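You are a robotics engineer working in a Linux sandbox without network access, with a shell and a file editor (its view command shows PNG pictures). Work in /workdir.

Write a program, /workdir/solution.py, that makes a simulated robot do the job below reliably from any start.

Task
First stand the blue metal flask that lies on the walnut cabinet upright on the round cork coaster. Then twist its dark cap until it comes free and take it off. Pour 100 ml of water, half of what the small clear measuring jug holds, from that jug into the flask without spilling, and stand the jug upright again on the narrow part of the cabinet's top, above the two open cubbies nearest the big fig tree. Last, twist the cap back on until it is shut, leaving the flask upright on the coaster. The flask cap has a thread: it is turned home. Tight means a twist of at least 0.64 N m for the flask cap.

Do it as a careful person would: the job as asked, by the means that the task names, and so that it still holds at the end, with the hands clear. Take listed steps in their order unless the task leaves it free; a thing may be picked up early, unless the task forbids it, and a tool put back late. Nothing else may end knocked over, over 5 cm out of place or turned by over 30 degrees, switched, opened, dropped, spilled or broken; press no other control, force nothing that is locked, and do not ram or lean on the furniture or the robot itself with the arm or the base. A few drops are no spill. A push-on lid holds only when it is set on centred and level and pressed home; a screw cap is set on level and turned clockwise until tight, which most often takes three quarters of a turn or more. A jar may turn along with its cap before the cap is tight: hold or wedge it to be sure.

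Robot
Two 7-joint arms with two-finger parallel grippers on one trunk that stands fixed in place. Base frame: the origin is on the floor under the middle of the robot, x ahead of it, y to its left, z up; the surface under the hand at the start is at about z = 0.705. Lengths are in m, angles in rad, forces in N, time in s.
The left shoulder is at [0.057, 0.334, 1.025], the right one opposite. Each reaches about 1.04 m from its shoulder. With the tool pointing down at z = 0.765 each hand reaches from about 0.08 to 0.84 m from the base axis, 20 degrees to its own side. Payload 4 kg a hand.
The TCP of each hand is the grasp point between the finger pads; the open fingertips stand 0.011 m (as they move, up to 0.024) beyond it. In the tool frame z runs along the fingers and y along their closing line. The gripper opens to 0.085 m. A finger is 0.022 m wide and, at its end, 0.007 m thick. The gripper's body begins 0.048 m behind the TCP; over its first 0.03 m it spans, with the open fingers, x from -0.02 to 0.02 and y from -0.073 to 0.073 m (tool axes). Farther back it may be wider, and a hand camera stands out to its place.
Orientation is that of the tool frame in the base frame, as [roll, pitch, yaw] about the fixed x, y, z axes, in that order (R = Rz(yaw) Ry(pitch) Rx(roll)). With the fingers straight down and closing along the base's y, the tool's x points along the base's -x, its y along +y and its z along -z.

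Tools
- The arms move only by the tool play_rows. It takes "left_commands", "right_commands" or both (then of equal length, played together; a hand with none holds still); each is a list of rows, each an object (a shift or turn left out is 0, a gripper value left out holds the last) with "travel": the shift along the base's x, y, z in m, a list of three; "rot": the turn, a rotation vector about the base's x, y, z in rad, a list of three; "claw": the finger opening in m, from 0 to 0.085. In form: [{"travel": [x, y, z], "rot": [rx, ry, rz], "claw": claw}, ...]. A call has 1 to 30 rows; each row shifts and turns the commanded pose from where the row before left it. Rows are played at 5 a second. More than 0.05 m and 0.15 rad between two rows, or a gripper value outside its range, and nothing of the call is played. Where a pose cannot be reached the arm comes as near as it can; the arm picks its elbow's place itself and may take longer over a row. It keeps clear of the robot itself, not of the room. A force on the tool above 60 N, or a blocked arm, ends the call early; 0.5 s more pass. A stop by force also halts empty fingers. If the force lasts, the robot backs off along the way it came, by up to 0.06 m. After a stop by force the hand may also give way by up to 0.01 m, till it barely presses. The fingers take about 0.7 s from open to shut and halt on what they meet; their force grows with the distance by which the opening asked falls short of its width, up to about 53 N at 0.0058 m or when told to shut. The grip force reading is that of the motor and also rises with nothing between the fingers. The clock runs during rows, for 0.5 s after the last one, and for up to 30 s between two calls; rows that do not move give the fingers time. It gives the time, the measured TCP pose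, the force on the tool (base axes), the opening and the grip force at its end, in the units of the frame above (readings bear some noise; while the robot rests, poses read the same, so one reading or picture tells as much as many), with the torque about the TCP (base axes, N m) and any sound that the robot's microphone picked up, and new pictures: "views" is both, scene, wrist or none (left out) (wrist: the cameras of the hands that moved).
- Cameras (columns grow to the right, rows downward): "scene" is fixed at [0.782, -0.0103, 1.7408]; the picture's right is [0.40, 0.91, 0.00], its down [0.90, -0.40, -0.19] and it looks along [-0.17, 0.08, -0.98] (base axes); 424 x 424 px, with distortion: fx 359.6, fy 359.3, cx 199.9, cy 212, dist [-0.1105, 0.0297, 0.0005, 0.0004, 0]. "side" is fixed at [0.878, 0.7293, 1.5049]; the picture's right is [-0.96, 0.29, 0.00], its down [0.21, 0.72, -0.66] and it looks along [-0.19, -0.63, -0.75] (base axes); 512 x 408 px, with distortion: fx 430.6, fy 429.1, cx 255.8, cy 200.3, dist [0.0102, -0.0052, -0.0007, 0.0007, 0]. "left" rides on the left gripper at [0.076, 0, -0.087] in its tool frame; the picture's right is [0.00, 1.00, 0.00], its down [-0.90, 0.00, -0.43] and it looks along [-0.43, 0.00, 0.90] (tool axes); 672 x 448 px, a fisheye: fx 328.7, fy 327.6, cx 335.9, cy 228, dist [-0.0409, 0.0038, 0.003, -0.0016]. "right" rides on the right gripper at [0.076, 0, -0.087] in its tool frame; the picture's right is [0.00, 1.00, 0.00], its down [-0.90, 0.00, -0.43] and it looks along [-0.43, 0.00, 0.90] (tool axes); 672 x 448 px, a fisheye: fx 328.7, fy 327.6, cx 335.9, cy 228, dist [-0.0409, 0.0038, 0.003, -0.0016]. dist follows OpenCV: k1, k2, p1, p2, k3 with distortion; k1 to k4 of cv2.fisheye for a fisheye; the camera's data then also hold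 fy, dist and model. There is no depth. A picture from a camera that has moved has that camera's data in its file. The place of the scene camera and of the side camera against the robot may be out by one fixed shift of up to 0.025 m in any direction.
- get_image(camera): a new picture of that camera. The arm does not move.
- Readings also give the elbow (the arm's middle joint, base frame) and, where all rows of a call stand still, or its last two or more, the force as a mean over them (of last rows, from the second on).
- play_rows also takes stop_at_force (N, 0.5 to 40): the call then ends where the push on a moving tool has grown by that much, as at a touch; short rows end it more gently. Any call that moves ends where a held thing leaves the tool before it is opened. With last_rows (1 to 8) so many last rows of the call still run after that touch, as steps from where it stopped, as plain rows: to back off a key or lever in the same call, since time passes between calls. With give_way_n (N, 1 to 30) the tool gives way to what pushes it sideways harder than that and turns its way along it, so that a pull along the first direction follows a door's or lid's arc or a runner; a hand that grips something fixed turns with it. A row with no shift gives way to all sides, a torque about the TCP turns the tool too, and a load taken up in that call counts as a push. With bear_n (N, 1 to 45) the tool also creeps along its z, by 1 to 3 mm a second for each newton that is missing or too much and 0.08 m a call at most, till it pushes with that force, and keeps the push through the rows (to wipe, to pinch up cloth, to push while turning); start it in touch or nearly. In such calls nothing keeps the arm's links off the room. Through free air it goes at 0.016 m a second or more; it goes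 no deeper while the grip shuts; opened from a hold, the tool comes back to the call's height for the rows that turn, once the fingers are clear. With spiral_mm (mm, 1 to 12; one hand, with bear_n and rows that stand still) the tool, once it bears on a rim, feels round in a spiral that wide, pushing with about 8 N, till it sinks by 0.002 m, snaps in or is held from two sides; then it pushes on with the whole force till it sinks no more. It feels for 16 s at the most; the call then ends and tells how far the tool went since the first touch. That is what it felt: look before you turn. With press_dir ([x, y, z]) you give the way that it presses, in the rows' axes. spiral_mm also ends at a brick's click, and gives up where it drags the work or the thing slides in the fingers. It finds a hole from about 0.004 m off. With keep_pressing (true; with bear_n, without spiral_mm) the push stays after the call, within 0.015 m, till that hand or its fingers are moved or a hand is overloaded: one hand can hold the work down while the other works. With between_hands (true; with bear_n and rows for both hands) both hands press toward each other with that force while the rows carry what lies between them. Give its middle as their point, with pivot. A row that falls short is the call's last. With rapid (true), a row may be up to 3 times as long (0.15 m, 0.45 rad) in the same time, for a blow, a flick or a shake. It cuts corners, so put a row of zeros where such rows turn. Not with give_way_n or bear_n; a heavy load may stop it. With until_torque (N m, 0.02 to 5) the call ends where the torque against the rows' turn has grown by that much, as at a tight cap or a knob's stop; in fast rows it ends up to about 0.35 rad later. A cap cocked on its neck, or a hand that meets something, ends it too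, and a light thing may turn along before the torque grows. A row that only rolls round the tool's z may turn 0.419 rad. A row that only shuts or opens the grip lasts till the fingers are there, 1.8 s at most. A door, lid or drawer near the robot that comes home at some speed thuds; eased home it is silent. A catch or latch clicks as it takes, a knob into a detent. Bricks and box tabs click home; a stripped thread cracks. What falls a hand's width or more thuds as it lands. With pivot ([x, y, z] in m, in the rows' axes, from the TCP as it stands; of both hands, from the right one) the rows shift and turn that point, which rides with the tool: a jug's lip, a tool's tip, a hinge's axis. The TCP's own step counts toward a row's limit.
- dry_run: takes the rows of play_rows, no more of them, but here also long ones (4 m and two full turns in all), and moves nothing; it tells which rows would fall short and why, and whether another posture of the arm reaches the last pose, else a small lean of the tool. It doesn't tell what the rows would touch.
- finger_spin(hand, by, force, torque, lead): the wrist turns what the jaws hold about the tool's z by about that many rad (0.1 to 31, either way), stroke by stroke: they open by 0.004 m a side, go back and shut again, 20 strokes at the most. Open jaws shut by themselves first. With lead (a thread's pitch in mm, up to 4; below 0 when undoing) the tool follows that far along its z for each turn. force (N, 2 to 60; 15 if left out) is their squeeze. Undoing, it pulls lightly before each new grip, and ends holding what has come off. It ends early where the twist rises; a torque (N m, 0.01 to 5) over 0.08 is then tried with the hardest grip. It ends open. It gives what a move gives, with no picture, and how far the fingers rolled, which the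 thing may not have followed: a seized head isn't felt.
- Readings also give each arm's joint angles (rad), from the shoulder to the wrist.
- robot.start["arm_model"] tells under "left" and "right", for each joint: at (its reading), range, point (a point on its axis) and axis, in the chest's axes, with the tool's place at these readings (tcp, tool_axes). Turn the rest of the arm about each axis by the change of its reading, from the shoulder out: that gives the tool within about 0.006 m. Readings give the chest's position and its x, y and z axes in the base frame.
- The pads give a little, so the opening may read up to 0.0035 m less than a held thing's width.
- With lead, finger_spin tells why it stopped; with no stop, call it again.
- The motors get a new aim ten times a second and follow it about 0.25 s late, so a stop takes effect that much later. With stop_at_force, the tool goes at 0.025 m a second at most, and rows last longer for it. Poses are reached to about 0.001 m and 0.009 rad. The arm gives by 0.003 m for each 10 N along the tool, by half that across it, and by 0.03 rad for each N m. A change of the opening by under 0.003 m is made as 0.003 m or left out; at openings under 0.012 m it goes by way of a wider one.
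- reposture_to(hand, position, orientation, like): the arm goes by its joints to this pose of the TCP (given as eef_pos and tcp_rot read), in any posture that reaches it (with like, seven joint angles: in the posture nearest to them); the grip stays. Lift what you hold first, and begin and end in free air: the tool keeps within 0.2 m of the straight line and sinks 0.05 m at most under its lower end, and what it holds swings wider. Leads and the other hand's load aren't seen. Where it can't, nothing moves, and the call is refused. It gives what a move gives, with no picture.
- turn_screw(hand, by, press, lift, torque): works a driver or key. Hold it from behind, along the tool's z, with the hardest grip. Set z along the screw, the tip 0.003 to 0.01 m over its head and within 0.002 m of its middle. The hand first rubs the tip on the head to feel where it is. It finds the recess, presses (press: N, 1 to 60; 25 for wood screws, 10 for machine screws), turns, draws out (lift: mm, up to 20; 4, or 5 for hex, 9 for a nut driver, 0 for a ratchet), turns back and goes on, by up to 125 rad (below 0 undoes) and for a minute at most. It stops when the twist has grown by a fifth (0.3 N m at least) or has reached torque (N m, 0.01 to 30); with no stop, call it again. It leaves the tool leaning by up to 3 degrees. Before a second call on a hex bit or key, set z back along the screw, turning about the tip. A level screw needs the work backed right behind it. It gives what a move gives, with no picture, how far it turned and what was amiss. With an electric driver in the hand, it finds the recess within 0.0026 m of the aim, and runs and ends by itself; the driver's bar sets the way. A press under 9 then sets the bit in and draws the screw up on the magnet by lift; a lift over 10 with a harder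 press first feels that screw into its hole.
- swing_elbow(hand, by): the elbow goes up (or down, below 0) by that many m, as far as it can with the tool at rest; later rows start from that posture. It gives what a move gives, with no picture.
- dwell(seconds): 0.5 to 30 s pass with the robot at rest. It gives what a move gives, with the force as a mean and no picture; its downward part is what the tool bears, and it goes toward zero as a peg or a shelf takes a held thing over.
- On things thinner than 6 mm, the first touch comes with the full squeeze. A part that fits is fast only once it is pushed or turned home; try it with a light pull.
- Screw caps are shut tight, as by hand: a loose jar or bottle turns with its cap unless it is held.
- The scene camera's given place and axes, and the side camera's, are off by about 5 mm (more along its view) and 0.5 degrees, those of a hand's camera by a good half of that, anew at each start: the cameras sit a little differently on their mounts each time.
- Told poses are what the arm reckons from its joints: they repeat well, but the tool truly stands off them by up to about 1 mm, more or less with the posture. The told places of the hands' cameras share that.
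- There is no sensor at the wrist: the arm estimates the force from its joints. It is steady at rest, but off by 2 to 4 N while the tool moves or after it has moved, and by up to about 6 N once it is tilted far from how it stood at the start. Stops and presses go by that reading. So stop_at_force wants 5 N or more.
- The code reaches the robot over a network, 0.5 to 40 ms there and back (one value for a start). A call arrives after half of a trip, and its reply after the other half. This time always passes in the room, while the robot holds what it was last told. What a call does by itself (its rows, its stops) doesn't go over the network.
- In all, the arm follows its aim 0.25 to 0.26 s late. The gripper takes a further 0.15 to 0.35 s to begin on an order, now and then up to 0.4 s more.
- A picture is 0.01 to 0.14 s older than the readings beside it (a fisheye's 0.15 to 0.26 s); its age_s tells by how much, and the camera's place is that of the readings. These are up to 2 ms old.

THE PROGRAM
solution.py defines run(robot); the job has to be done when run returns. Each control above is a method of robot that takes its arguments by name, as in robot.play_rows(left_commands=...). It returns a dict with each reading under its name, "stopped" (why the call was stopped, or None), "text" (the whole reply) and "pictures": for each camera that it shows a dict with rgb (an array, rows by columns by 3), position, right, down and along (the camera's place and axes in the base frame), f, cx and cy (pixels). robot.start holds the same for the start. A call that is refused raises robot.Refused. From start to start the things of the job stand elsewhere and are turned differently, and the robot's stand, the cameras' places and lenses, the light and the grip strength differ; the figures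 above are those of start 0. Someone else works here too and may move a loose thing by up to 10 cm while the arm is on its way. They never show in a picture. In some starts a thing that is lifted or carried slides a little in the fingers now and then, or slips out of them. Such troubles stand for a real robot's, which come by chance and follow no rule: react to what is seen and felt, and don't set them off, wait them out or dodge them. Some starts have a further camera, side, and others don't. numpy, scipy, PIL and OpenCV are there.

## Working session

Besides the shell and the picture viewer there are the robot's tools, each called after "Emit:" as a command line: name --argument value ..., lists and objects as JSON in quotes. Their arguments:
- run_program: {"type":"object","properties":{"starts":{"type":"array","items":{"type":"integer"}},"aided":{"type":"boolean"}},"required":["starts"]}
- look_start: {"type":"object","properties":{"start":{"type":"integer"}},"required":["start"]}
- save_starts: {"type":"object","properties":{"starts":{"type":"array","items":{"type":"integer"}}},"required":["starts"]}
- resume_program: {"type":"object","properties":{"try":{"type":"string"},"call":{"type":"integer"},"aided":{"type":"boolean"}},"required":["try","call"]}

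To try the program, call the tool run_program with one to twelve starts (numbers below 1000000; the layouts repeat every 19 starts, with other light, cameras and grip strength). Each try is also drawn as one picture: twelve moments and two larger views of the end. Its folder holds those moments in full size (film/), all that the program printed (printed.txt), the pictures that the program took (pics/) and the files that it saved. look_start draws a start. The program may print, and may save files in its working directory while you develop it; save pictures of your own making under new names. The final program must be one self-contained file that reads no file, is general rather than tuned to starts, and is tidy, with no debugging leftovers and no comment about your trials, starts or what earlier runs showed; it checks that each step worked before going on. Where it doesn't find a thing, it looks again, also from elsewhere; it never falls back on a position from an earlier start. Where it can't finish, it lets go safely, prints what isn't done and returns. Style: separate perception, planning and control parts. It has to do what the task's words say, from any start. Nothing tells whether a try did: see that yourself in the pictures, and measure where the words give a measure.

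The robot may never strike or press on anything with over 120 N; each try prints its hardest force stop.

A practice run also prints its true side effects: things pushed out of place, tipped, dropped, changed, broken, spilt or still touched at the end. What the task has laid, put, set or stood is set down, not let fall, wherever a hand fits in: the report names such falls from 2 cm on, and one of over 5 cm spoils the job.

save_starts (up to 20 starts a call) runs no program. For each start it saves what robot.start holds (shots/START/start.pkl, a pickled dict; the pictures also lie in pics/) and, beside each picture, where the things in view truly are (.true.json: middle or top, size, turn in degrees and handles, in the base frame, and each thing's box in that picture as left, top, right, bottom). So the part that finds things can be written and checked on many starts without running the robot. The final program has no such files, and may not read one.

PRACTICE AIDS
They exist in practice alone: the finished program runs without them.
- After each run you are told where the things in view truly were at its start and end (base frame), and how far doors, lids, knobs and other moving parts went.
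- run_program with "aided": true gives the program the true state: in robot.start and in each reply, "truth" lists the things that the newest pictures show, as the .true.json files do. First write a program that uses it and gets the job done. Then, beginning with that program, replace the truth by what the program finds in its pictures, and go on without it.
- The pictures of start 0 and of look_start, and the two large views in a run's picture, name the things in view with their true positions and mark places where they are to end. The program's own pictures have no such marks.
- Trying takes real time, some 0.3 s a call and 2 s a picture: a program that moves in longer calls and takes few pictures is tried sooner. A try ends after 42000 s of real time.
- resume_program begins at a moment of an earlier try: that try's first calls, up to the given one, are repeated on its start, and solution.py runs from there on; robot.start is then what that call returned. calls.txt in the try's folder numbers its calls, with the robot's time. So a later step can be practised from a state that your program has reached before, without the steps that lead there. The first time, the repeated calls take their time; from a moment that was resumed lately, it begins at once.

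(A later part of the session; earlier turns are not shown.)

```bash
cd /workdir; cat src/22_shapes.py src/25_eyes.py
```

```text
# ----------------------------------------------------------------------------------------------
# Perception: colours, and the edges that each thing shows to eyes (n, 3) in its own frame
# ----------------------------------------------------------------------------------------------

def shares(rgb):
    """Each colour's share of the brightness: red, green, blue."""
    return np.moveaxis((rgb + 3) / (rgb.sum(-1, keepdims=True) + 9), -1, 0)


def is_blue(rgb):
    red, green, blue = shares(rgb)
    return (blue - red > 0.10) & (blue > green)


def is_warm(rgb):
    red, green, blue = shares(rgb)
    return (red - blue > 0.025) & (red > green - 0.01)


def is_cork(rgb):
    red, _, blue = shares(rgb)
    return is_warm(rgb) & (red - blue > 0.08)


def is_blue_or_black(rgb):
    return is_blue(rgb) | ~is_cork(rgb) & (rgb.max(-1) < 80)


def is_pale(rgb):
    return np.ptp(shares(rgb), axis=0) < 0.10


def bluer(inside, outside):
    return contrast(inside, outside) * np.clip(0.2 + (shares(inside)[2] - shares(outside)[2]) / 0.05, 0, 1)


def blue_inside(inside, outside):
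    return bluer(inside, outside) * is_blue(inside)


def blue_outside(inside, outside):
    return darker(inside, outside) * is_blue(outside)


def warmer(inside, outside):
    (r0, _, b0), (r1, _, b1) = shares(inside), shares(outside)
    return contrast(inside, outside) * np.clip((r0 - b0 - r1 + b1) / 0.05, 0, 1)


def brighter(inside, outside):
    return np.maximum(rise(inside, outside).mean(-1), 0) / 0.3


def darker(inside, outside):
    return np.maximum(-rise(inside, outside).min(-1), 0) / 0.3


def cork(inside, outside):
    return np.maximum(rise(inside, outside)[..., 0], 0) / 0.4 * is_warm(inside)


def hazier(inside, outside):
    """Clear plastic and water lift the weakest colour of what lies behind them."""
    weakest = (rgb.min(-1, keepdims=True) for rgb in (inside, outside))
    return np.maximum(rise(*weakest)[..., 0], 0) / 0.12


def clearer(inside, outside):
    return hazier(outside, inside)


def straight(cue, corners, spacing, across):
    """Edges from corner to corner; their outer side lies to the right when seen against across."""
    corners = np.array(corners, float)
    for a, b in zip(corners, corners[1:]):
        n = max(3, int(np.linalg.norm(b - a) / spacing))
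        yield Edge(cue, a + np.outer(fractions(n), b - a), b - a, np.cross(b - a, across))


class Cone:
    """An upright round body as seen from eyes: its two flanks, and the near and far arcs of its cross sections."""

    def __init__(self, eyes, foot_radius, flare=0.0):
        self.radius, self.flare = foot_radius, flare
        x, y, self.height = eyes.T[..., None]
        self.toward, self.away = np.arctan2(y, x), np.hypot(x, y)
        self.grazing = (foot_radius + flare * self.height) / self.away

    def flanks(self, cue, low, high, n):
        z = low + (high - low) * fractions(n)
        for side in (1, -1):
            out = ring(1, 0, self.toward + side * np.arccos(np.clip(self.grazing, -1, 1)) + 0 * z)
            yield Edge(cue, (self.radius + self.flare * z)[:, None] * out + z[:, None] * UP, UP + self.flare * out, out,
                       np.abs(self.grazing) < 0.95)

    def arc(self, cue, z, n, far=False, end=0, radius=None, visible=True):
        """With end = 1 or -1 the arc bounds the body above or below; else its outer side is away from the axis."""
        angles = self.toward + around(n)
        out = ring(1, 0, angles)
        return Edge(cue, ring(radius or self.radius + self.flare * z, z, angles), np.cross(UP, out),
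                    end * UP + 0.05 * out if end else out, visible & ((np.cos(around(n)) < self.grazing) == far))


# One half of the open gripper as its camera sees it, in mm in the tool frame.
FINGER_LINES = [[(10.9, 0.6, -50.2), (11.2, 7.8, -48.5), (11.2, 14.9, -48.5)],
                [(17.0, 21.1, -58.3), (16.4, 30.1, -47.7)], [(-10.8, 42.6, -23.4), (-10.4, 42.6, 10.9)],
                [(-11.2, 42.7, 10.9), (6.0, 42.1, 10.8)], [(10.1, 42.6, 9.5), (10.1, 49.7, 10.2)],
                [(7.2, 56.0, 0.3), (7.2, 56.1, -21.7)], [(7.0, 62.9, -31.2), (7.4, 68.6, -32.9)],
                [(11.9, 74.2, -40.5), (11.8, 71.6, -61.3)], [(11.5, 43.8, 7.6), (11.6, 43.8, -24.4)]]


def finger_edges(eyes):
    for line, side in itertools.product(FINGER_LINES, (1, -1)):
        yield from straight(contrast, np.array(line) * [1e-3, side * 1e-3, 1e-3], 0.002, (side, 0, 0))


def cabinet_edges(eyes):
    """In the frame whose x points to the wall and whose y runs left along it."""
    d, l = Cabinet.HALF_DEPTH, Cabinet.HALF_LENGTH
    for edge in straight(warmer, [(d, -l - 0.2, 0), (d, l, 0), (-d, l, 0), (-d, -l, 0), (-d - 0.3, -l, 0)], 0.012, UP):
        edge.visible = (eyes - edge.points[0]) @ unit(edge.out[0])[:, None] < 0.01
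        yield edge


def coaster_edges(eyes):
    """The origin is the middle of its upper face."""
    cone = Cone(eyes, COASTER_R - 0.0003)
    yield cone.arc(cork, 0.0, 72, far=True)
    yield cone.arc(cork, -0.0014, 72)


def cap_edges(eyes, base=0.0):
    """Its top is black; its open end is a blue ring."""
    cone, top = Cone(eyes, FLASK_R - 0.0006), base + CAP_H - 0.0003
    above, below = cone.height > top + 0.08 * cone.away, cone.height < -0.3 * cone.away
    yield from cone.flanks(bluer, base + 0.003, top - 0.003, 6)
    yield cone.arc(darker, top, 48, far=True, end=1, visible=above)
    yield cone.arc(darker, top - 0.0023, 48, visible=above)
    yield cone.arc(contrast, top, 24, end=1, visible=~above)
    if not base:
        yield cone.arc(bluer, 0.0, 32, end=-1, visible=~below)
        yield cone.arc(blue_outside, top - 0.0023, 24, end=-1, visible=~above & ~below)
        yield cone.arc(blue_inside, 0.0, 48, far=True, end=-1, visible=below)
        yield cone.arc(blue_outside, 0.0, 48, radius=CAP_BORE_R, visible=below)


def flask_edges(eyes, capped, on_side):
    """On its side it shows the bright ring round its foot, which tells its ends apart."""
    cone = Cone(eyes, FLASK_R - 0.0003)
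    if on_side:
        yield cone.arc(brighter, 0.0, 48, end=-1, radius=FLASK_R - 0.002)
    yield from cone.flanks(bluer, 0.012, SHOULDER_H - 0.003, 24)
    yield cone.arc(bluer, 0.0093, 32, end=-1, visible=cone.height > 0)
    yield cone.arc(darker, 0.0093, 32, end=-1, visible=cone.height <= 0)
    if capped:
        yield from cap_edges(eyes, FLASK_H - CAP_H)
    else:
        above = cone.height > MOUTH_H + 0.03
        yield cone.arc(bluer, SHOULDER_H, 36, end=1)
        yield cone.arc(brighter, MOUTH_H, 28, far=True, end=1, radius=NECK_R, visible=above)
        for far in (False, True):
            yield cone.arc(darker, MOUTH_H, 28, far, radius=BORE_R, visible=above)


def rim_edge():
    """The jug's rim: a circle drawn out to a rounded spout."""
    radius, spout, angles = JUG_RIM_R + 0.002, 0.012, np.linspace(0, 2 * np.pi, 721)
    middle = JUG_LIP[0] + 0.001 - spout
    hull = np.where(middle * np.cos(angles)[:, None] + spout > radius,
                    ring(spout, JUG_H, angles) + [middle, 0, 0], ring(radius, JUG_H, angles))
    lengths = np.cumsum([0, *np.linalg.norm(np.diff(hull, axis=0), axis=1)])
    *points, outward = (np.interp(fractions(64) * lengths[-1], lengths, column) for column in (*hull.T, angles))
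    return Edge(hazier, np.stack(points, -1), ring(1, 0, outward + np.pi / 2), ring(1, 0, outward))


def handle_edges(eyes):
    """The two sides of the jug's handle, a bent bar of oval section."""
    bend = np.linspace(0.2, np.pi / 2, 5)
    path = np.concatenate([np.linspace((-0.064, 0, 0.134), (-0.076, 0, 0.134), 3),
                           np.stack([-0.0785 - 0.0175 * np.sin(bend), 0 * bend, 0.1165 + 0.0175 * np.cos(bend)], 1),
                           np.linspace((-0.096, 0, 0.108), (-0.0934, 0, 0.036), 12)])
    along = unit(np.gradient(path, axis=0))
    half_axes = np.stack([0.004 * np.cross(along, [0, 1, 0]), 0 * along + [0, 0.0112, 0]])
    out = unit(np.cross(along, eyes[:, None] - path))
    offset = np.einsum("enk,knj->enj", unit(np.einsum("enj,knj->enk", out, half_axes)), half_axes)
    return [Edge(hazier, path + side * offset, along, side * out) for side in (1, -1)]


def jug_edges(eyes, water, up):
    """water: the height of its surface on the jug's axis; up: the vertical in the jug's frame."""
    wall = Cone(eyes, JUG_FOOT_R, JUG_FLARE)
    yield rim_edge()
    yield from handle_edges(eyes)
    yield from wall.flanks(hazier, 0.01, JUG_H - 0.025, 14)
    yield wall.arc(hazier, JUG_FLOOR, 40, end=-1, radius=inner_radius(JUG_FLOOR), visible=wall.height > 0)
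    in_sight = (up[:, 2:] > 0.95) & (wall.height > 0.06)
    through_wall = in_sight & (wall.height < 0.03 + 1.2 * wall.away)
    for far, cue, visible in ((True, hazier, in_sight), (False, clearer, through_wall)):
        edge = wall.arc(cue, water[:, None], 44, far, radius=inner_radius(water.mean()), visible=visible)
        edge.points = edge.points - (edge.points[..., :2] @ (up[:, :2] / np.maximum(up[:, 2:], 0.9))[..., None]) * UP
        yield edge
# ----------------------------------------------------------------------------------------------
# Perception: finding and following the things
# ----------------------------------------------------------------------------------------------

FIXED = 1e-6


def lying(thing, middle, yaw):
    """The flask or its cap lying on the top, with its upper end toward this bearing."""
    axis = level(yaw)
    place = pose(middle - LENGTHS[thing] / 2 * axis, np.column_stack([-UP, np.cross(UP, axis), axis]))
    return at_height(place, TOP_Z + FLASK_R)


def resting(foot, world):
    """An upright flask here, on the coaster or beside it."""
    raised = world.coaster is not None and span(foot, world.seat) < COASTER_R
    return at_height(pose(foot), TOP_Z + raised * COASTER_H)


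def settled(thing, place, world):
    """A measured pose, brought to rest on the top."""
    if lies(place):
        return lying(thing, middle_of(thing, place), bearing(place[:3, 2]))
    if thing == "flask":
        return resting(middle_of(thing, place), world)
    if not stands(place):
        return turned_over(settled(thing, turned_over(place), world))
    yaw = bearing(place[:3, 0]) if thing == "jug" else 0.0
    return at_height(standing(place[:3, 3], yaw), TOP_Z + (thing == "coaster") * COASTER_H)


def attitudes(thing, spot):
    """The ways in which the jug or the cap may rest on this spot."""
    foot = at_height(pose(spot), TOP_Z)
    if thing == "jug":
        return [standing(foot[:3, 3], yaw) for yaw in around(18)]
    return [foot, turned_over(foot), *(lying(thing, spot, yaw) for yaw in around(14))]


def end_for_end(thing, place):
    """The cap or the lying flask the other way round, which shows nearly the same outline."""
    if thing == "cap":
        return turned_over(place)
    return lying(thing, apply(place, (FLASK_H / 2 + 0.009) * UP), bearing(-place[:3, 2]))


def clears_hand(thing, places, tool):
    """Whether a held thing at these places keeps out of the hand's camera and palm."""
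    front = apply(tool, [(0.095, 0, -0.085), (0.065, 0, -0.085), (0.02, 0, -0.048), (-0.02, 0, -0.048)])
    centres, radii = apply(places, SHAPES[thing][:, :3]), SHAPES[thing][:, 3:]
    return (np.linalg.norm(centres[..., None, :] - front, axis=-1) > radii - 0.007).all((-2, -1))


def rough_cabinet(views):
    """The pose of the top, with its front to the robot, whose outline best matches what the views show as wood."""
    step, half, middle = 0.01, 110, np.array([0.6, 0.0, TOP_Z])
    steps = np.arange(-half, half + 1)
    points = middle + step * np.stack(np.meshgrid(steps, steps, 0), -1)[:, :, 0]
    votes = (view.shows(points) * np.where(is_warm(view.colours(view.project(points))), 1, -2) for view in views)
    wood = np.clip(sum(votes), -1, 1).astype(np.float32)
    back, left = np.meshgrid(np.arange(-0.45, 0.27, step), np.arange(-0.54, 0.41, step))
    flat = Cabinet(np.eye(4))
    inside = flat.margin(flat.point(back, left))
    template = (np.sign(inside) * (np.abs(inside) < 0.08)).astype(np.float32)
    matches = []
    for yaw in range(-90, 91, 2):
        turned = cv2.warpAffine(wood, cv2.getRotationMatrix2D((half, half), yaw, 1), wood.shape)
        _, score, _, (column, row) = cv2.minMaxLoc(cv2.matchTemplate(turned, template, cv2.TM_CCORR))
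        shift = ((column - half) * step - back[0, 0], (row - half) * step - left[0, 0], 0)
        matches.append((score, standing(middle, rad(yaw)) @ pose(shift)))
    return max(matches, key=lambda match: match[0])[1]


def fit_cabinet(views, place, shift):
    return Fit(views, lambda values: (cabinet_edges, nudged(place, values)), (shift, shift, FIXED, FIXED, FIXED, shift))


class Eyes:
    """Calibrates the cameras, and finds the cabinet and the things in their pictures."""

    STEP, MENISCUS = 0.01, 0.0011
    FAINT, ENOUGH, SURE = 0.33, 0.46, 0.62

    def __init__(self, robot, arms):
        self.robot, self.arms, self.water = robot, arms, 0.03
        self.pictures, self.taken_at = dict(robot.start["pictures"]), 0
        scene = self.pictures["scene"]
        axes = np.column_stack([scene[axis] for axis in ("right", "down", "along")])
        self.scene = pose(scene["position"], Rotation.from_matrix(axes).as_matrix())
        self.mounts = {}
        for hand in HANDS:
            view = View(self.pictures[hand], CAMERA_MOUNT)
            self.mounts[hand] = self.aligned(view, finger_edges, np.eye(4), (0.002, 0.002, 0.0035), 0.004)

    @staticmethod
    def aligned(view, shape, place, shifts, turns):
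        """The camera's true pose, from a shape whose place is known."""
        fit = Fit([view], lambda values: (shape, nudged(place, values, view.place)), (*shifts, turns, turns, turns))
        return place @ inverse(fit.pose) @ view.place if fit.score > 0.3 else view.place

    def calls(self):
        return sum(arm.calls for arm in self.arms.values())

    def views(self, cameras, world=None, thing=None):
        """Views for finding this thing; the pictures serve until an arm is told anything."""
        if self.taken_at != self.calls():
            self.arms[HANDS[0]].wait(0.5)
            self.pictures, self.taken_at = {}, self.calls()
        for camera in cameras:
            if camera not in self.pictures:
                self.pictures[camera] = self.robot.get_image(camera=camera)["pictures"][camera]
        opaque = {arm: arm.grip for arm in self.arms.values() if arm.grip and arm.grip.thing not in (thing, "jug")}
        blocks = [arm_bodies(arm.chain, arm.q, arm.opening, opaque.get(arm)) for arm in self.arms.values()]
        blocks += [moved_balls(getattr(world, name), SHAPES[name]) for name in ("flask", "cap")
                   if world and name != thing and getattr(world, name) is not None]
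        places = {"scene": self.scene, **{hand: arm.pose @ self.mounts[hand] for hand, arm in self.arms.items()}}
        close = [hand for hand, arm in self.arms.items() if arm.grip and arm.grip.thing == thing != "jug"]
        return [View(self.pictures[c], places[c], np.concatenate(blocks), 3 if c in close else 1) for c in cameras]

    def cabinet(self):
        """Finds the top, and with it corrects the place of the scene camera."""
        scene, *hands = views = self.views(["scene", *HANDS])
        fit = fit_cabinet(hands, rough_cabinet(views), 0.017)
        if fit.score < self.FAINT:
            return None
        self.scene = self.aligned(scene, cabinet_edges, fit.pose, (0.015, 0.015, 0.015), 0.006)
        return Cabinet(fit.pose)

    def refine(self, world):
        """Measures the top anew from close by, and corrects the scene camera by it and by the things on it."""
        scene, *hands = self.views(["scene", *HANDS])
        world.cabinet = Cabinet(fit_cabinet(hands, world.cabinet.frame, 0.004).pose)

        def edges(eyes):
            parts = [(cabinet_edges, world.cabinet.frame)]
            for thing in ("coaster", "flask", "jug"):
                places = np.tile(getattr(world, thing), (len(eyes), 1, 1))
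                parts.append((self.shape(thing, world, np.full(len(eyes), self.water), places), places[0]))
            return [edge.moved(place) for shape, place in parts for edge in shape(apply(inverse(place), eyes))]
        self.scene = self.aligned(scene, edges, np.eye(4), (0.015, 0.015, 0.015), 0.006)

    @staticmethod
    def shape(thing, world, water, poses):
        return {"coaster": coaster_edges, "cap": cap_edges,
                "flask": lambda eyes: flask_edges(eyes, world.capped, poses[:, 2, 2].min() < 0.7),
                "jug": lambda eyes: jug_edges(eyes, water, poses[:, 2, :3])}[thing]

    def fit(self, thing, world, views, place, spreads, centre=None):
        """The thing's pose near this place; for the jug, a seventh value moves the water in it."""
        def model(values):
            poses = nudged(place, values, centre)
            return self.shape(thing, world, self.water + values[:, 6], poses), poses
        return Fit(views, model, (*spreads, 0.007 if thing == "jug" else FIXED))

    def fit_on_top(self, thing, world, views, place):
        middle = middle_of(thing, place) if lies(place) else place[:3, 3]
        yaw = 0.15 if thing == "jug" or lies(place) else FIXED
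        return self.fit(thing, world, views, place, (0.007, 0.007, 0.0008, 0.002, 0.002, yaw), pose(middle))

    def hypotheses(self, thing, world, views, near):
        """Places on the top, anywhere or near a pose, at which the pictures show the thing's colour."""
        spots = world.cabinet.spots(0.03, step=self.STEP)
        if near is not None:
            spots = spots[span(spots, near[:3, 3]) < (0.25 if thing == "flask" else 0.14)]
        taken = posts_of(world.but(cap=None)) + (0, 0, 0.02, 0) if thing == "cap" else world.cabinet.clutter
        x, y, radius, _ = taken.T
        spots = spots[(np.hypot(spots[:, :1] - x, spots[:, 1:2] - y) > radius).all(1)]

        def coloured(test, *points):
            votes = [view.shows(p) * (2 * test(view.colours(view.project(p))) - 1) for view in views for p in points]
            return np.sum(votes, 0) > 0.5 * np.sum(np.abs(votes), 0)

        def faced(test, height):
            return spots[coloured(test, *(spots + offset for offset in ring(0.02, height, around(5))))]
        if thing == "coaster":
            return [pose(spot + COASTER_H * UP) for spot in faced(is_cork, COASTER_H)]
        if thing == "jug":
            return [pose(spot) for spot in faced(is_pale, self.water)]
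        if thing == "cap":
            return [place for spot in faced(is_blue_or_black, CAP_H) for place in attitudes(thing, spot)]
        probes = (spots + z * UP for z in (0.08, 0.11, 0.14, 0.16))
        places = [resting(spot, world) for spot in spots[coloured(is_blue, *probes)]]
        middles = spots + FLASK_R * UP
        middles = middles[coloured(is_blue, middles)]
        for yaw in around(36):
            probes = (middles + offset * level(yaw) for offset in (-0.08, -0.05, 0.03, 0.06, 0.09))
            places += [lying(thing, middle, yaw) for middle in middles[coloured(is_blue, *probes)]]
        return places

    def likeliest(self, thing, world, views, places, step):
        """The few of these places, which lie about a step apart, at which the pictures look most like the thing."""
        places, chosen = np.array(places), []
        total, count = np.zeros((2, len(places)))
        for view, first in itertools.product(views, range(0, len(places), 200)):
            part = places[first:first + 200]
            outline = Outline(view, self.shape(thing, world, np.full(len(part), self.water), part), part)
            width = 0.7 * step * view.focal[0] / np.median(np.linalg.norm(part[:, :3, 3] - view.place[:3, 3], axis=1))
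            responses = outline.responses(np.zeros(1), max(width, 1.5))[..., 0]
            total[first:first + 200] += (np.tanh(responses) * outline.shown).sum(1)
            count[first:first + 200] += outline.shown.sum(1)
        for place in places[np.argsort(-total / (count + 20))]:
            if all(differs(place, earlier, 2.5 * step, 40 * step) for earlier in chosen):
                chosen.append(place)
            if len(chosen) == 6:
                break
        return chosen

    def locate(self, thing, world, camera, anywhere=False):
        """Where a thing stands or lies on the top, or None if this camera does not show it well enough."""
        views, known = self.views([camera], world, thing), getattr(world, thing)

        def unmoved(fit):
            return known is not None and not differs(fit.pose, known, 0.015, 0.2)

        def merit(fit):
            return (fit.score + 0.1 * unmoved(fit)) * (fit.count >= 35)

        def best_fit(fits, places):
            fits = fits + [self.fit_on_top(thing, world, views, place) for place in places]
            return max(fits, key=merit, default=None)
        fit = best_fit([], [] if known is None else [known])
        if not fit or merit(fit) < self.SURE:
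            places = self.hypotheses(thing, world, views, None if anywhere else known)
            fit = best_fit([fit] if fit else [], self.likeliest(thing, world, views, places, self.STEP))
            if fit and thing in ("jug", "cap"):
                fit = best_fit([fit], attitudes(thing, middle_of(thing, fit.pose)))
        if fit and (thing == "cap" or lies(fit.pose)):
            ends = fit, self.fit_on_top(thing, world, views, end_for_end(thing, fit.pose))
            fit = max(ends, key=lambda end: end.evidence + 8 * unmoved(end))
        if not fit or merit(fit) < self.ENOUGH:
            return None
        return settled(thing, self.fit_on_top(thing, world, views, settled(thing, fit.pose, world)).pose, world)

    def distance(self, camera, place):
        eye = self.scene if camera == "scene" else self.arms[camera].pose @ self.mounts[camera]
        return gap(eye, place)[0]

    def capped(self, world, cameras):
        """Whether the standing flask looks more as if its cap were on it than off."""
        def evidence(capped):
            views = (self.views([camera], world, "flask") for camera in cameras)
            return sum(self.fit_on_top("flask", world.but(capped=capped), view, world.flask).evidence for view in views)
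        return evidence(True) > evidence(False)

    def gauge(self, world, camera):
        """The water (ml) in the standing jug, or None if its level does not show."""
        fit = self.fit_on_top("jug", world, self.views([camera], world, "jug"), world.jug)
        if fit.score < self.FAINT or fit.errors[6] > 0.0015:
            return None
        self.water += fit.values[6]
        return volume_to(self.water - self.MENISCUS)

    def track(self, thing, world, arm, cameras):
        """The pose of a held thing, which may have slid along the finger pads, or None.

        The cap shows little of its tilt, and a flask that is held low shows neither end; these are not measured.
        """
        views, unslid = self.views(cameras, world, thing), arm.pose @ inverse(arm.grip.unslid.tool)
        swing = 0.005 if thing == "cap" else 0.05
        sink = FIXED if arm.grip.unslid in HOLD_GRIPS else 0.005
        closing = arm.pose[:3, 1]
        across = unit(np.cross(closing, arm.held[:3, 2]))
        pads = pose(arm.pose[:3, 3], np.column_stack([across, closing, np.cross(across, closing)]))
        steps = itertools.product(range(-4, 5), range(-10, 6), range(-8, 9))
        grid = nudged(arm.held, np.array([(0.005 * x, 0, sink * z, 0, swing * a, 0) for x, z, a in steps]), pads)
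        slid = self.likeliest(thing, world, views, grid[clears_hand(thing, grid, arm.pose)], 0.005)
        spreads = (0.004, 0.001, 0.8 * sink, 0.003, swing, 0.03 if thing == "jug" else FIXED)
        fits = [self.fit(thing, world, views, place, spreads, pads) for place in (arm.held, unslid, *slid)]
        fit = max(fits, key=lambda fit: (clears_hand(thing, fit.pose, arm.pose), fit.evidence + 4 * (fit is fits[0])))
        return fit.pose if fit.score > self.FAINT else None
```

```bash
cd /workdir; cat src/50_job.py
```

```text
# ----------------------------------------------------------------------------------------------
# The job
# ----------------------------------------------------------------------------------------------

POUR_ML, LEEWAY_ML, GAUGE_ML = 100.0, 12.0, 8.0
LEAD, THREAD = 0.004 / (2 * np.pi), rad(450)
TIGHT_NM = 1.1


class Job(Crew):
    """The steps of the job. The worker holds the flask and pours; the twister sees to the cap."""

    STEPS, TROUBLES = 45, 12

    def __init__(self, robot):
        super().__init__(robot)
        self.worker = self.twister = None
        self.shared = self.shut = False
        self.filled, self.poured, self.pourings = None, 0.0, 0
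        self.unscrewed = 0.0

    def run(self):
        troubles, upset = 0, False
        for _ in range(self.STEPS):
            try:
                step = self.survey if self.world is None else self.recover if upset else self.next_step()
                if step is None:
                    break
                step()
                upset = False
            except Exception as trouble:
                print(f"Trouble: {trouble}.")
                troubles, upset = troubles + 1, True
                if troubles == self.TROUBLES:
                    break

    def next_step(self):
        """What is to be done next, as things stand now."""
        self.glance()
        if self.filled is None:
            return self.measure_fill
        if not self.shared:
            return self.share_out
        if not self.on_coaster():
            return self.stand_flask
        if not self.has_water():
            return self.open_flask if self.world.capped else self.pour
        if not self.jug_is_away():
            return self.move_jug_away
        return None if self.shut else self.shut_flask

    def on_coaster(self):
        flask = self.world.flask
        return flask is not None and not lies(flask) and span(flask[:3, 3], self.world.seat) < 0.013

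    def has_water(self):
        return self.poured > POUR_ML - LEEWAY_ML or self.pourings > 2

    def jug_is_away(self):
        return self.world.jug is not None and self.world.cabinet.margin(self.world.jug[:3, 3], True) > JUG_RIM_R

    def undone(self):
        seen = self.world is not None and self.world.coaster is not None
        done = {"stand the flask on the coaster": seen and self.on_coaster(),
                "take off its cap": seen and (self.pourings or not self.world.capped),
                "pour 100 ml into it": abs(self.poured - POUR_ML) < LEEWAY_ML,
                "stand the jug on the narrow top": self.pourings and self.jug_is_away(),
                "shut the flask again": self.shut}
        return [part for part, is_done in done.items() if not is_done]

    def clear_hands(self):
        """Sets down what the hands hold and takes them away from the things."""
        arms = sorted(self.arms.values(), key=lambda arm: arm is self.worker)
        with contextlib.suppress(Trouble):
            self.unload(arms[0])
        for arm in arms[::-1]:
            self.unload(arm)
        for arm in arms:
            self.stand_by(arm)

    def recover(self):
        self.clear_hands()
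        for thing in ("flask", "jug"):
            self.find(thing, *self.arms.values())
        self.sees("scene", "coaster")
        if self.world.cap is None and not lies(self.world.flask) and self.unscrewed > THREAD / 2:
            self.world.capped = self.eyes.capped(self.world, HANDS)
        for thing in ("jug", "flask"):
            self.look_closely(thing)
        self.shared = False
        if not self.world.capped:
            self.bring_cap_back()

    def wind_down(self):
        for _ in range(2):
            with contextlib.suppress(Trouble):
                if self.world is not None and self.world.coaster is not None:
                    self.clear_hands()
                break
        if self.undone():
            print(f"Not done: {'; '.join(self.undone())}.")

    # Survey, and who does what

    def survey(self):
        cabinet = self.eyes.cabinet()
        if cabinet is None:
            for arm in self.arms.values():
                arm.move([shifted(arm.aim, (-0.05, 0.0, 0.04))], FREE)
            raise Trouble("the cabinet is not to be seen")
        self.world = World(cabinet)
        try:
            for thing in [thing for thing in ("coaster", "flask", "jug") if not self.sees("scene", thing)]:
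                self.search(thing)
            for thing in ("jug", "flask"):
                self.look_closely(thing)
            self.eyes.refine(self.world)
        except Trouble:
            self.world = None
            raise

    def twist_plans(self, world, worker, elsewhere=True):
        """Ways for one hand to hold the flask, on the coaster if possible, that let the other get at the cap."""
        holding, chain = Planner(worker.chain, world), self.partner(worker).chain
        for station in [None, *self.shared_spots(world)] if elsewhere else [None]:
            plans = []
            for hold in best_routes(worker.chain, holding.holds(station), near=worker.q, enough=5):
                bodies = arm_bodies(worker.chain, hold.postures[-1], hold.grip.width)
                twisting = Planner(chain, world.but(flask=hold.goal), bodies)
                twists = best_routes(chain, twisting.twists(CAP_GRIPS), enough=4)
                takes = twisting.cap_takes(twist.grip for twist in twists)
                if twists and (world.cap is None or best_routes(chain, takes, enough=1)):
                    hold.score += twists[0].score
                    plans.append(hold)
            if plans:
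                return ranked(plans)
        return []

    def share_out(self):
        """Picks the worker, and moves the jug first if it is in the way or out of the worker's reach."""
        stood = self.world.but(flask=standing(self.world.seat), capped=True, cap=None)
        middle = (self.world.seat + self.world.jug[:3, 3]) / 2
        arms = sorted(self.nearest(middle), key=lambda arm: arm is not self.worker)
        for elsewhere, worker in itertools.product((False, True), arms):
            self.worker, self.twister, self.shared = worker, self.partner(worker), True
            pourer = Planner(worker.chain, stood.but(capped=False))
            if self.twist_plans(stood, worker, elsewhere):
                if self.has_water() or best(pourer.pours(), 1) or best(pourer.stagings(pourer), 1):
                    return
            for arm in [] if self.has_water() else arms:
                for move in itertools.islice(Planner(arm.chain, self.world).stagings(pourer), 3):
                    if self.twist_plans(stood.but(jug=move.goal), worker, elsewhere):
                        return self.stage_jug(arm, pourer)
        self.shared = False
        raise Trouble("the things are out of reach")

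    def stage_jug(self, arm, pourer):
        """Stands the jug where the worker can take it by the handle and pour."""
        route = self.take(arm, "jug", lambda: ranked(self.planner(arm).stagings(pourer), 3))
        self.carry(arm, [route.goal], "a better place for the jug")
        self.find("jug", arm)

    # The flask

    def shared_spots(self, world):
        """Free spots for the flask, those that are handy for both arms first."""
        spots = Planner(self.worker.chain, world).free_spots("flask", 0.07)
        awkward = np.max([np.abs(span(spots, arm.chain.shoulder) - 0.7) for arm in self.arms.values()], 0)
        return list(spots[np.argsort(awkward)[:8]])

    def stand_flask(self):
        if arm := self.ablest(lambda planner: planner.flask_moves(self.world.seat), self.twister):
            self.raise_flask(arm, self.world.seat)
            return self.onto_coaster(arm)
        self.pass_flask_on()

    def pass_flask_on(self):
        """Where no arm reaches both the flask and the coaster, one stands the flask where the other gets at it."""
        for spot, arm in itertools.product(self.shared_spots(self.world), self.arms.values()):
            giver = Planner(arm.chain, self.world)
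            taker = Planner(self.partner(arm).chain, self.world.but(flask=standing(spot)))
            if best(giver.flask_moves(spot), 1) and best(taker.flask_moves(self.world.seat), 1):
                self.raise_flask(arm, spot)
                self.carry(arm, [spot], "a place that both hands reach")
                return self.find("flask", arm)
        raise Trouble("the flask is out of reach")

    def raise_flask(self, arm, spot):
        """Takes the flask and, if it lies, swings it upright over this spot."""
        self.stand_by(self.partner(arm))
        self.take(arm, "flask", lambda: ranked(self.planner(arm).flask_moves(spot)))
        if lies(arm.held):
            self.turn_over(arm, self.planner(arm).stand_ups(arm.grip, arm.held, spot), LOADED)

    def onto_coaster(self, arm):
        self.glance()
        self.sees(self.partner(arm).hand, "coaster")
        self.carry(arm, [self.world.seat], "the coaster")
        self.find("flask", arm)
        self.sees(arm.hand, "coaster")

    def hold_flask(self):
        """The worker grips the flask, and takes it to where the twister can work if that is not the coaster."""
        worker = self.worker
        self.stand_by(self.twister)
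        route = self.take(worker, "flask", lambda: self.twist_plans(self.world, worker))
        if len(route.legs) > 1:
            self.carry(worker, [route.goal], "a place that both hands reach", leave=False)
        self.world.flask = settled("flask", worker.held, self.world)

    def leave_flask(self):
        """The twister makes way, and the worker lets go of the flask on the coaster."""
        self.stand_by(self.twister)
        if span(self.world.flask[:3, 3], self.world.seat) > COASTER_R:
            self.world.flask = None
            self.onto_coaster(self.worker)
        else:
            self.worker.let_go()
            self.find("flask", self.worker)

    # The cap

    def twist_routes(self, grips):
        """The worker never stands quite as it was planned, and may use up some of the margin."""
        planner = self.planner(self.twister)
        planner.bodies = planner.bodies - [0, 0, 0, 0.008]
        return best_routes(self.twister.chain, planner.twists(grips), near=self.twister.q)

    def reach_cap_on_flask(self):
        """Brings the twister's fingers about the cap; gives the flask's foot and the yaws of the strokes."""
        twister = self.twister
        route = self.travel_to(twister, self.twist_routes(CAP_GRIPS), "the cap")
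        twister.claw(FULL_OPEN)
        self.sees(twister.hand, "flask")
        foot = self.world.flask[:3, 3]
        twister.enter(route.grip, cap_seat(standing(foot + self.cap_rise(), route.yaws[0])) @ route.grip.tool)
        return foot, route.yaws

    def cap_rise(self):
        return LEAD * np.clip(self.unscrewed, 0, THREAD) * UP

    def grip_cap(self):
        if not self.twister.close():
            raise Trouble("the cap is not on the flask")

    def cap_is_loose(self):
        """Pulls the cap a little, and sees whether the flask in the other hand comes along."""
        twister, rest, apart = self.twister, self.twister.aim, self.twister.pose[2, 3] - self.worker.pose[2, 3]
        twister.go([shifted(rest, 0.008 * UP)], CREEP)
        if twister.pose[2, 3] - self.worker.pose[2, 3] - apart > 0.0058:
            return True
        twister.go([rest], CREEP)
        return False

    def unscrew(self, foot, yaws):
        """Turns the cap, stroke by stroke, until it comes free, and stands it on the top."""
        twister, (low, high) = self.twister, yaws
        for _ in range(int(3 * THREAD / (high - low))):
            self.grip_cap()
            twister.swing(foot + self.cap_rise(), (low, high), LEAD * (high - low), 0.13)
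            self.unscrewed += high - low
            if self.unscrewed > 0.6 * THREAD and self.cap_is_loose():
                break
            twister.release()
            twister.swing(foot + self.cap_rise(), (high, low), 0.0, 0.14)
        else:
            raise Trouble("the cap does not come off")
        self.world.capped, self.unscrewed, twister.taken_from = False, THREAD, None
        self.take_cap_away(foot, (high, low))

    def cap_over(self, foot, height, yaw):
        """The twister's pose that holds the cap this high over its seat."""
        return cap_seat(standing(foot + height * UP, yaw)) @ self.twister.grip.tool

    def take_cap_away(self, foot, yaws):
        """Lifts the cap, makes sure that it hangs clear of the neck, and stands it on the top."""
        twister = self.twister
        twister.move([self.cap_over(foot, 0.05, yaws[0])], NEAR)
        twister.swing(foot + 0.05 * UP, yaws, 0.0, 0.14)
        self.track(twister)
        twister.move([self.cap_over(foot, 0.05, yaws[1])], NEAR)
        twister.move([shifted(twister.aim, -0.10 * level(yaws[1]))], LEVEL)
        routes = best_routes(twister.chain, self.planner(twister).cap_puts(twister.grip), near=twister.q)
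        self.set_down(twister, self.travel_to(twister, routes, "a place for the cap").goal)
        twister.let_go()
        self.find("cap", twister)

    def right_cap(self):
        """Turns a cap that has come to lie on its side or on its top until it stands upright; tells if it does."""
        for _ in range(4):
            self.look_closely("cap")
            if stands(self.world.cap) or not (arm := self.ablest(Planner.cap_turns, self.twister)):
                break
            goal = self.take(arm, "cap", lambda: ranked(self.planner(arm).cap_turns())).goal
            self.turn_over(arm, self.planner(arm).turnovers(arm.grip, arm.held, [(0.0, goal)]), LEVEL)
            self.set_down(arm, goal)
            arm.let_go()
        return stands(self.world.cap)

    def bring_cap_back(self):
        """Stands a cap that has strayed upright on a spot that is handy for the twister, if a hand can get at it."""
        with contextlib.suppress(Trouble):
            self.find("cap", *self.arms.values())
        if self.world.cap is None or not self.right_cap():
            return
        spots = self.planner(self.twister).cap_spots()
        if span(self.world.cap[:3, 3], spots[0]) < 0.1:
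            return
        for arm in (self.twister, self.worker):
            if best(self.planner(arm).cap_moves(spots), 1):
                self.take(arm, "cap", lambda: ranked(self.planner(arm).cap_moves(spots), 4))
                self.carry(arm, spots, "a place for the cap")
                return self.find("cap", arm)

    def open_flask(self):
        self.hold_flask()
        self.unscrew(*self.reach_cap_on_flask())
        self.leave_flask()

    def fetch_cap(self):
        """Takes the cap from the top to beside the flask's neck; gives the yaws of the strokes."""
        twister = self.twister
        grips = [route.grip for route in self.twist_routes(CAP_GRIPS)]
        grips = sorted(set(grips), key=grips.index)
        for _ in range(4):
            self.take(twister, "cap",
                      lambda: best_routes(twister.chain, self.planner(twister).cap_takes(grips), near=twister.q))
            twister.move([shifted(twister.aim, 0.1 * UP)], LEVEL)
            self.track(twister)
            if not twister.grip.has_slid:
                break
            self.unload(twister)
            self.find("cap", twister)
        else:
            raise Trouble("the cap keeps sliding in the fingers")
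        routes = [route.reversed() for route in self.twist_routes([twister.grip])]
        return self.travel_to(twister, routes, "the flask").yaws

    def set_cap_on(self, foot, yaws):
        """Lowers the cap over the neck, feeling for it if it meets the rim; tells whether it sits on the thread."""
        twister, (low, high) = self.twister, yaws

        def sits():
            return twister.held[2, 3] < cap_seat(standing(foot + self.cap_rise()))[2, 3] + 0.007
        self.track(twister)
        twister.move([self.cap_over(foot, 0.05, low)], LEVEL)
        twister.swing(foot + 0.05 * UP, (low, high), 0.0, 0.14)
        self.track(twister)
        if twister.grip.has_slid:
            return False
        twister.move([self.cap_over(foot, 0.03, high)], NEAR)
        twister.lower(self.cap_over(foot, LEAD * THREAD - 0.003, high), 8)
        if not sits():
            twister.feel_for_hole()
        return sits()

    def screw(self, foot, yaws):
        """Turns the cap, which the twister holds at the end of a stroke, until two strokes in a row stop."""
        twister, (low, high), stops = self.twister, yaws, 0
        while stops < 2:
            if self.unscrewed < -2 * THREAD:
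                raise Trouble("the cap does not get tight")
            limit = TIGHT_NM if self.unscrewed > -0.3 * THREAD else 0.75 * TIGHT_NM
            start = foot + self.cap_rise() - 0.001 * UP
            drop = LEAD * np.clip(self.unscrewed, 0, high - low)
            stopped = twister.swing(start, (high, low), -drop, 0.08, until_torque=limit)
            yaw = high - wrap(high - bearing(twister.held[:3, 0]))
            self.unscrewed -= high - yaw
            stops = (stops + 1 if high - yaw < rad(25) else 1) if stopped else 0
            twister.release()
            twister.swing(foot + self.cap_rise(), (yaw, high if stops < 2 else low), 0.0, 0.14)
            if stops < 2:
                self.grip_cap()

    def shut_flask(self):
        twister = self.twister
        if not self.world.capped:
            self.find("cap")
        self.hold_flask()
        if self.world.capped:
            foot, yaws = self.reach_cap_on_flask()
            twister.swing(foot + self.cap_rise(), yaws, 0.0, 0.14)
            self.grip_cap()
        for attempt in itertools.count():
            if self.world.capped:
                self.screw(foot, yaws)
                if self.unscrewed < 0.5 * THREAD:
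                    break
                print("The cap got stiff too soon and is taken off again.")
                self.unscrew(foot, yaws)
            if attempt == 4:
                raise Trouble("the cap does not go on")
            yaws = self.fetch_cap()
            self.sees(twister.hand, "flask")
            foot = self.world.flask[:3, 3]
            self.world.capped = self.set_cap_on(foot, yaws)
            if not self.world.capped:
                self.take_cap_away(foot, yaws[::-1])
        self.shut = True
        twister.let_go()
        self.leave_flask()

    # The water

    def measure_fill(self):
        """The jug is said to hold twice the amount to pour; a clearly different reading overrules that."""
        self.filled = 2 * POUR_ML
        seen = self.gauge()
        if seen and abs(seen - self.filled) > GAUGE_ML:
            self.filled = seen

    def pour(self):
        worker, twister = self.worker, self.twister
        if not best(self.planner(worker).pours(), 1):
            return self.stage_jug(worker, self.planner(worker))
        self.take(worker, "jug", lambda: ranked(self.planner(worker).pours(), 24))
        self.lift(worker)
        route = self.onward(worker, self.planner(worker).tilts(worker.grip, worker.held), "pour")
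        swept = arm_bodies(worker.chain, route.postures[::3], FULL_OPEN, worker.grip)
        target = apply(self.world.flask, MOUTH_H * UP) - 0.03 * level(route.azimuth)
        self.look_at(twister, target, (0.28, 0.34, 0.42, 0.52), (50, 40, 60, 30), rad(35), swept)
        self.watch_flask()
        worker.move(route.legs[0].keys[1:], LEVEL)
        self.tip(route.azimuth)
        self.put_jug_away(worker)

    def watch_flask(self):
        before = self.world.flask
        if not self.sees(self.twister.hand, "flask"):
            self.sees("scene", "flask")
        if differs(before, self.world.flask, 0.012, 0.5):
            raise Trouble("the flask is no longer where it was")

    def tip(self, azimuth):
        """Tips the jug till it keeps no more than it is to keep, waits for the stream to end, and rights it."""
        worker = self.worker

        def keys(*tilts):
            return [pouring_pose(self.world.flask, azimuth, tilt) @ worker.grip.tool for tilt in tilts]
        to_keep = self.filled - POUR_ML
        steepest, brim = tilt_keeping(to_keep), tilt_keeping(self.filled - self.poured) - rad(4)
        self.track(worker)
        worker.move(keys(0, rad(20), rad(40), POUR_READY), LEVEL)
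        try:
            self.watch_flask()
            self.track(worker)
            worker.move(keys(POUR_READY), NEAR)
            self.pourings += 1
            rows = paced([worker.aim, *keys(brim)], LEVEL) + paced(keys(brim, steepest), POURING)
            if worker.play(rows):
                raise Trouble("the jug met something while it poured")
            worker.move(keys(steepest), POURING)
            worker.wait(2.5)
            self.poured, self.eyes.water = POUR_ML, height_of(to_keep)
        finally:
            if worker.grip:
                worker.go(keys(POUR_READY, rad(40), rad(20), 0), LEVEL)

    def put_jug_away(self, arm):
        def leaves_room(route):
            return self.twist_plans(self.world.but(jug=route.goal), self.worker, False)
        self.carry(arm, self.planner(arm).jug_spots(), "the narrow top", enough=20, suits=leaves_room)
        self.find("jug", arm)
        left = self.gauge()
        if left:
            self.poured = self.filled - left

    def move_jug_away(self):
        for arm in self.nearest(self.world.jug[:3, 3]):
            if best(self.planner(arm).jug_moves(), 1):
                self.take(arm, "jug", lambda: ranked(self.planner(arm).jug_moves(), 4))
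                return self.put_jug_away(arm)
        raise Trouble("the jug is out of reach")


def run(robot):
    job = Job(robot)
    try:
        job.run()
    finally:
        job.wind_down()
```

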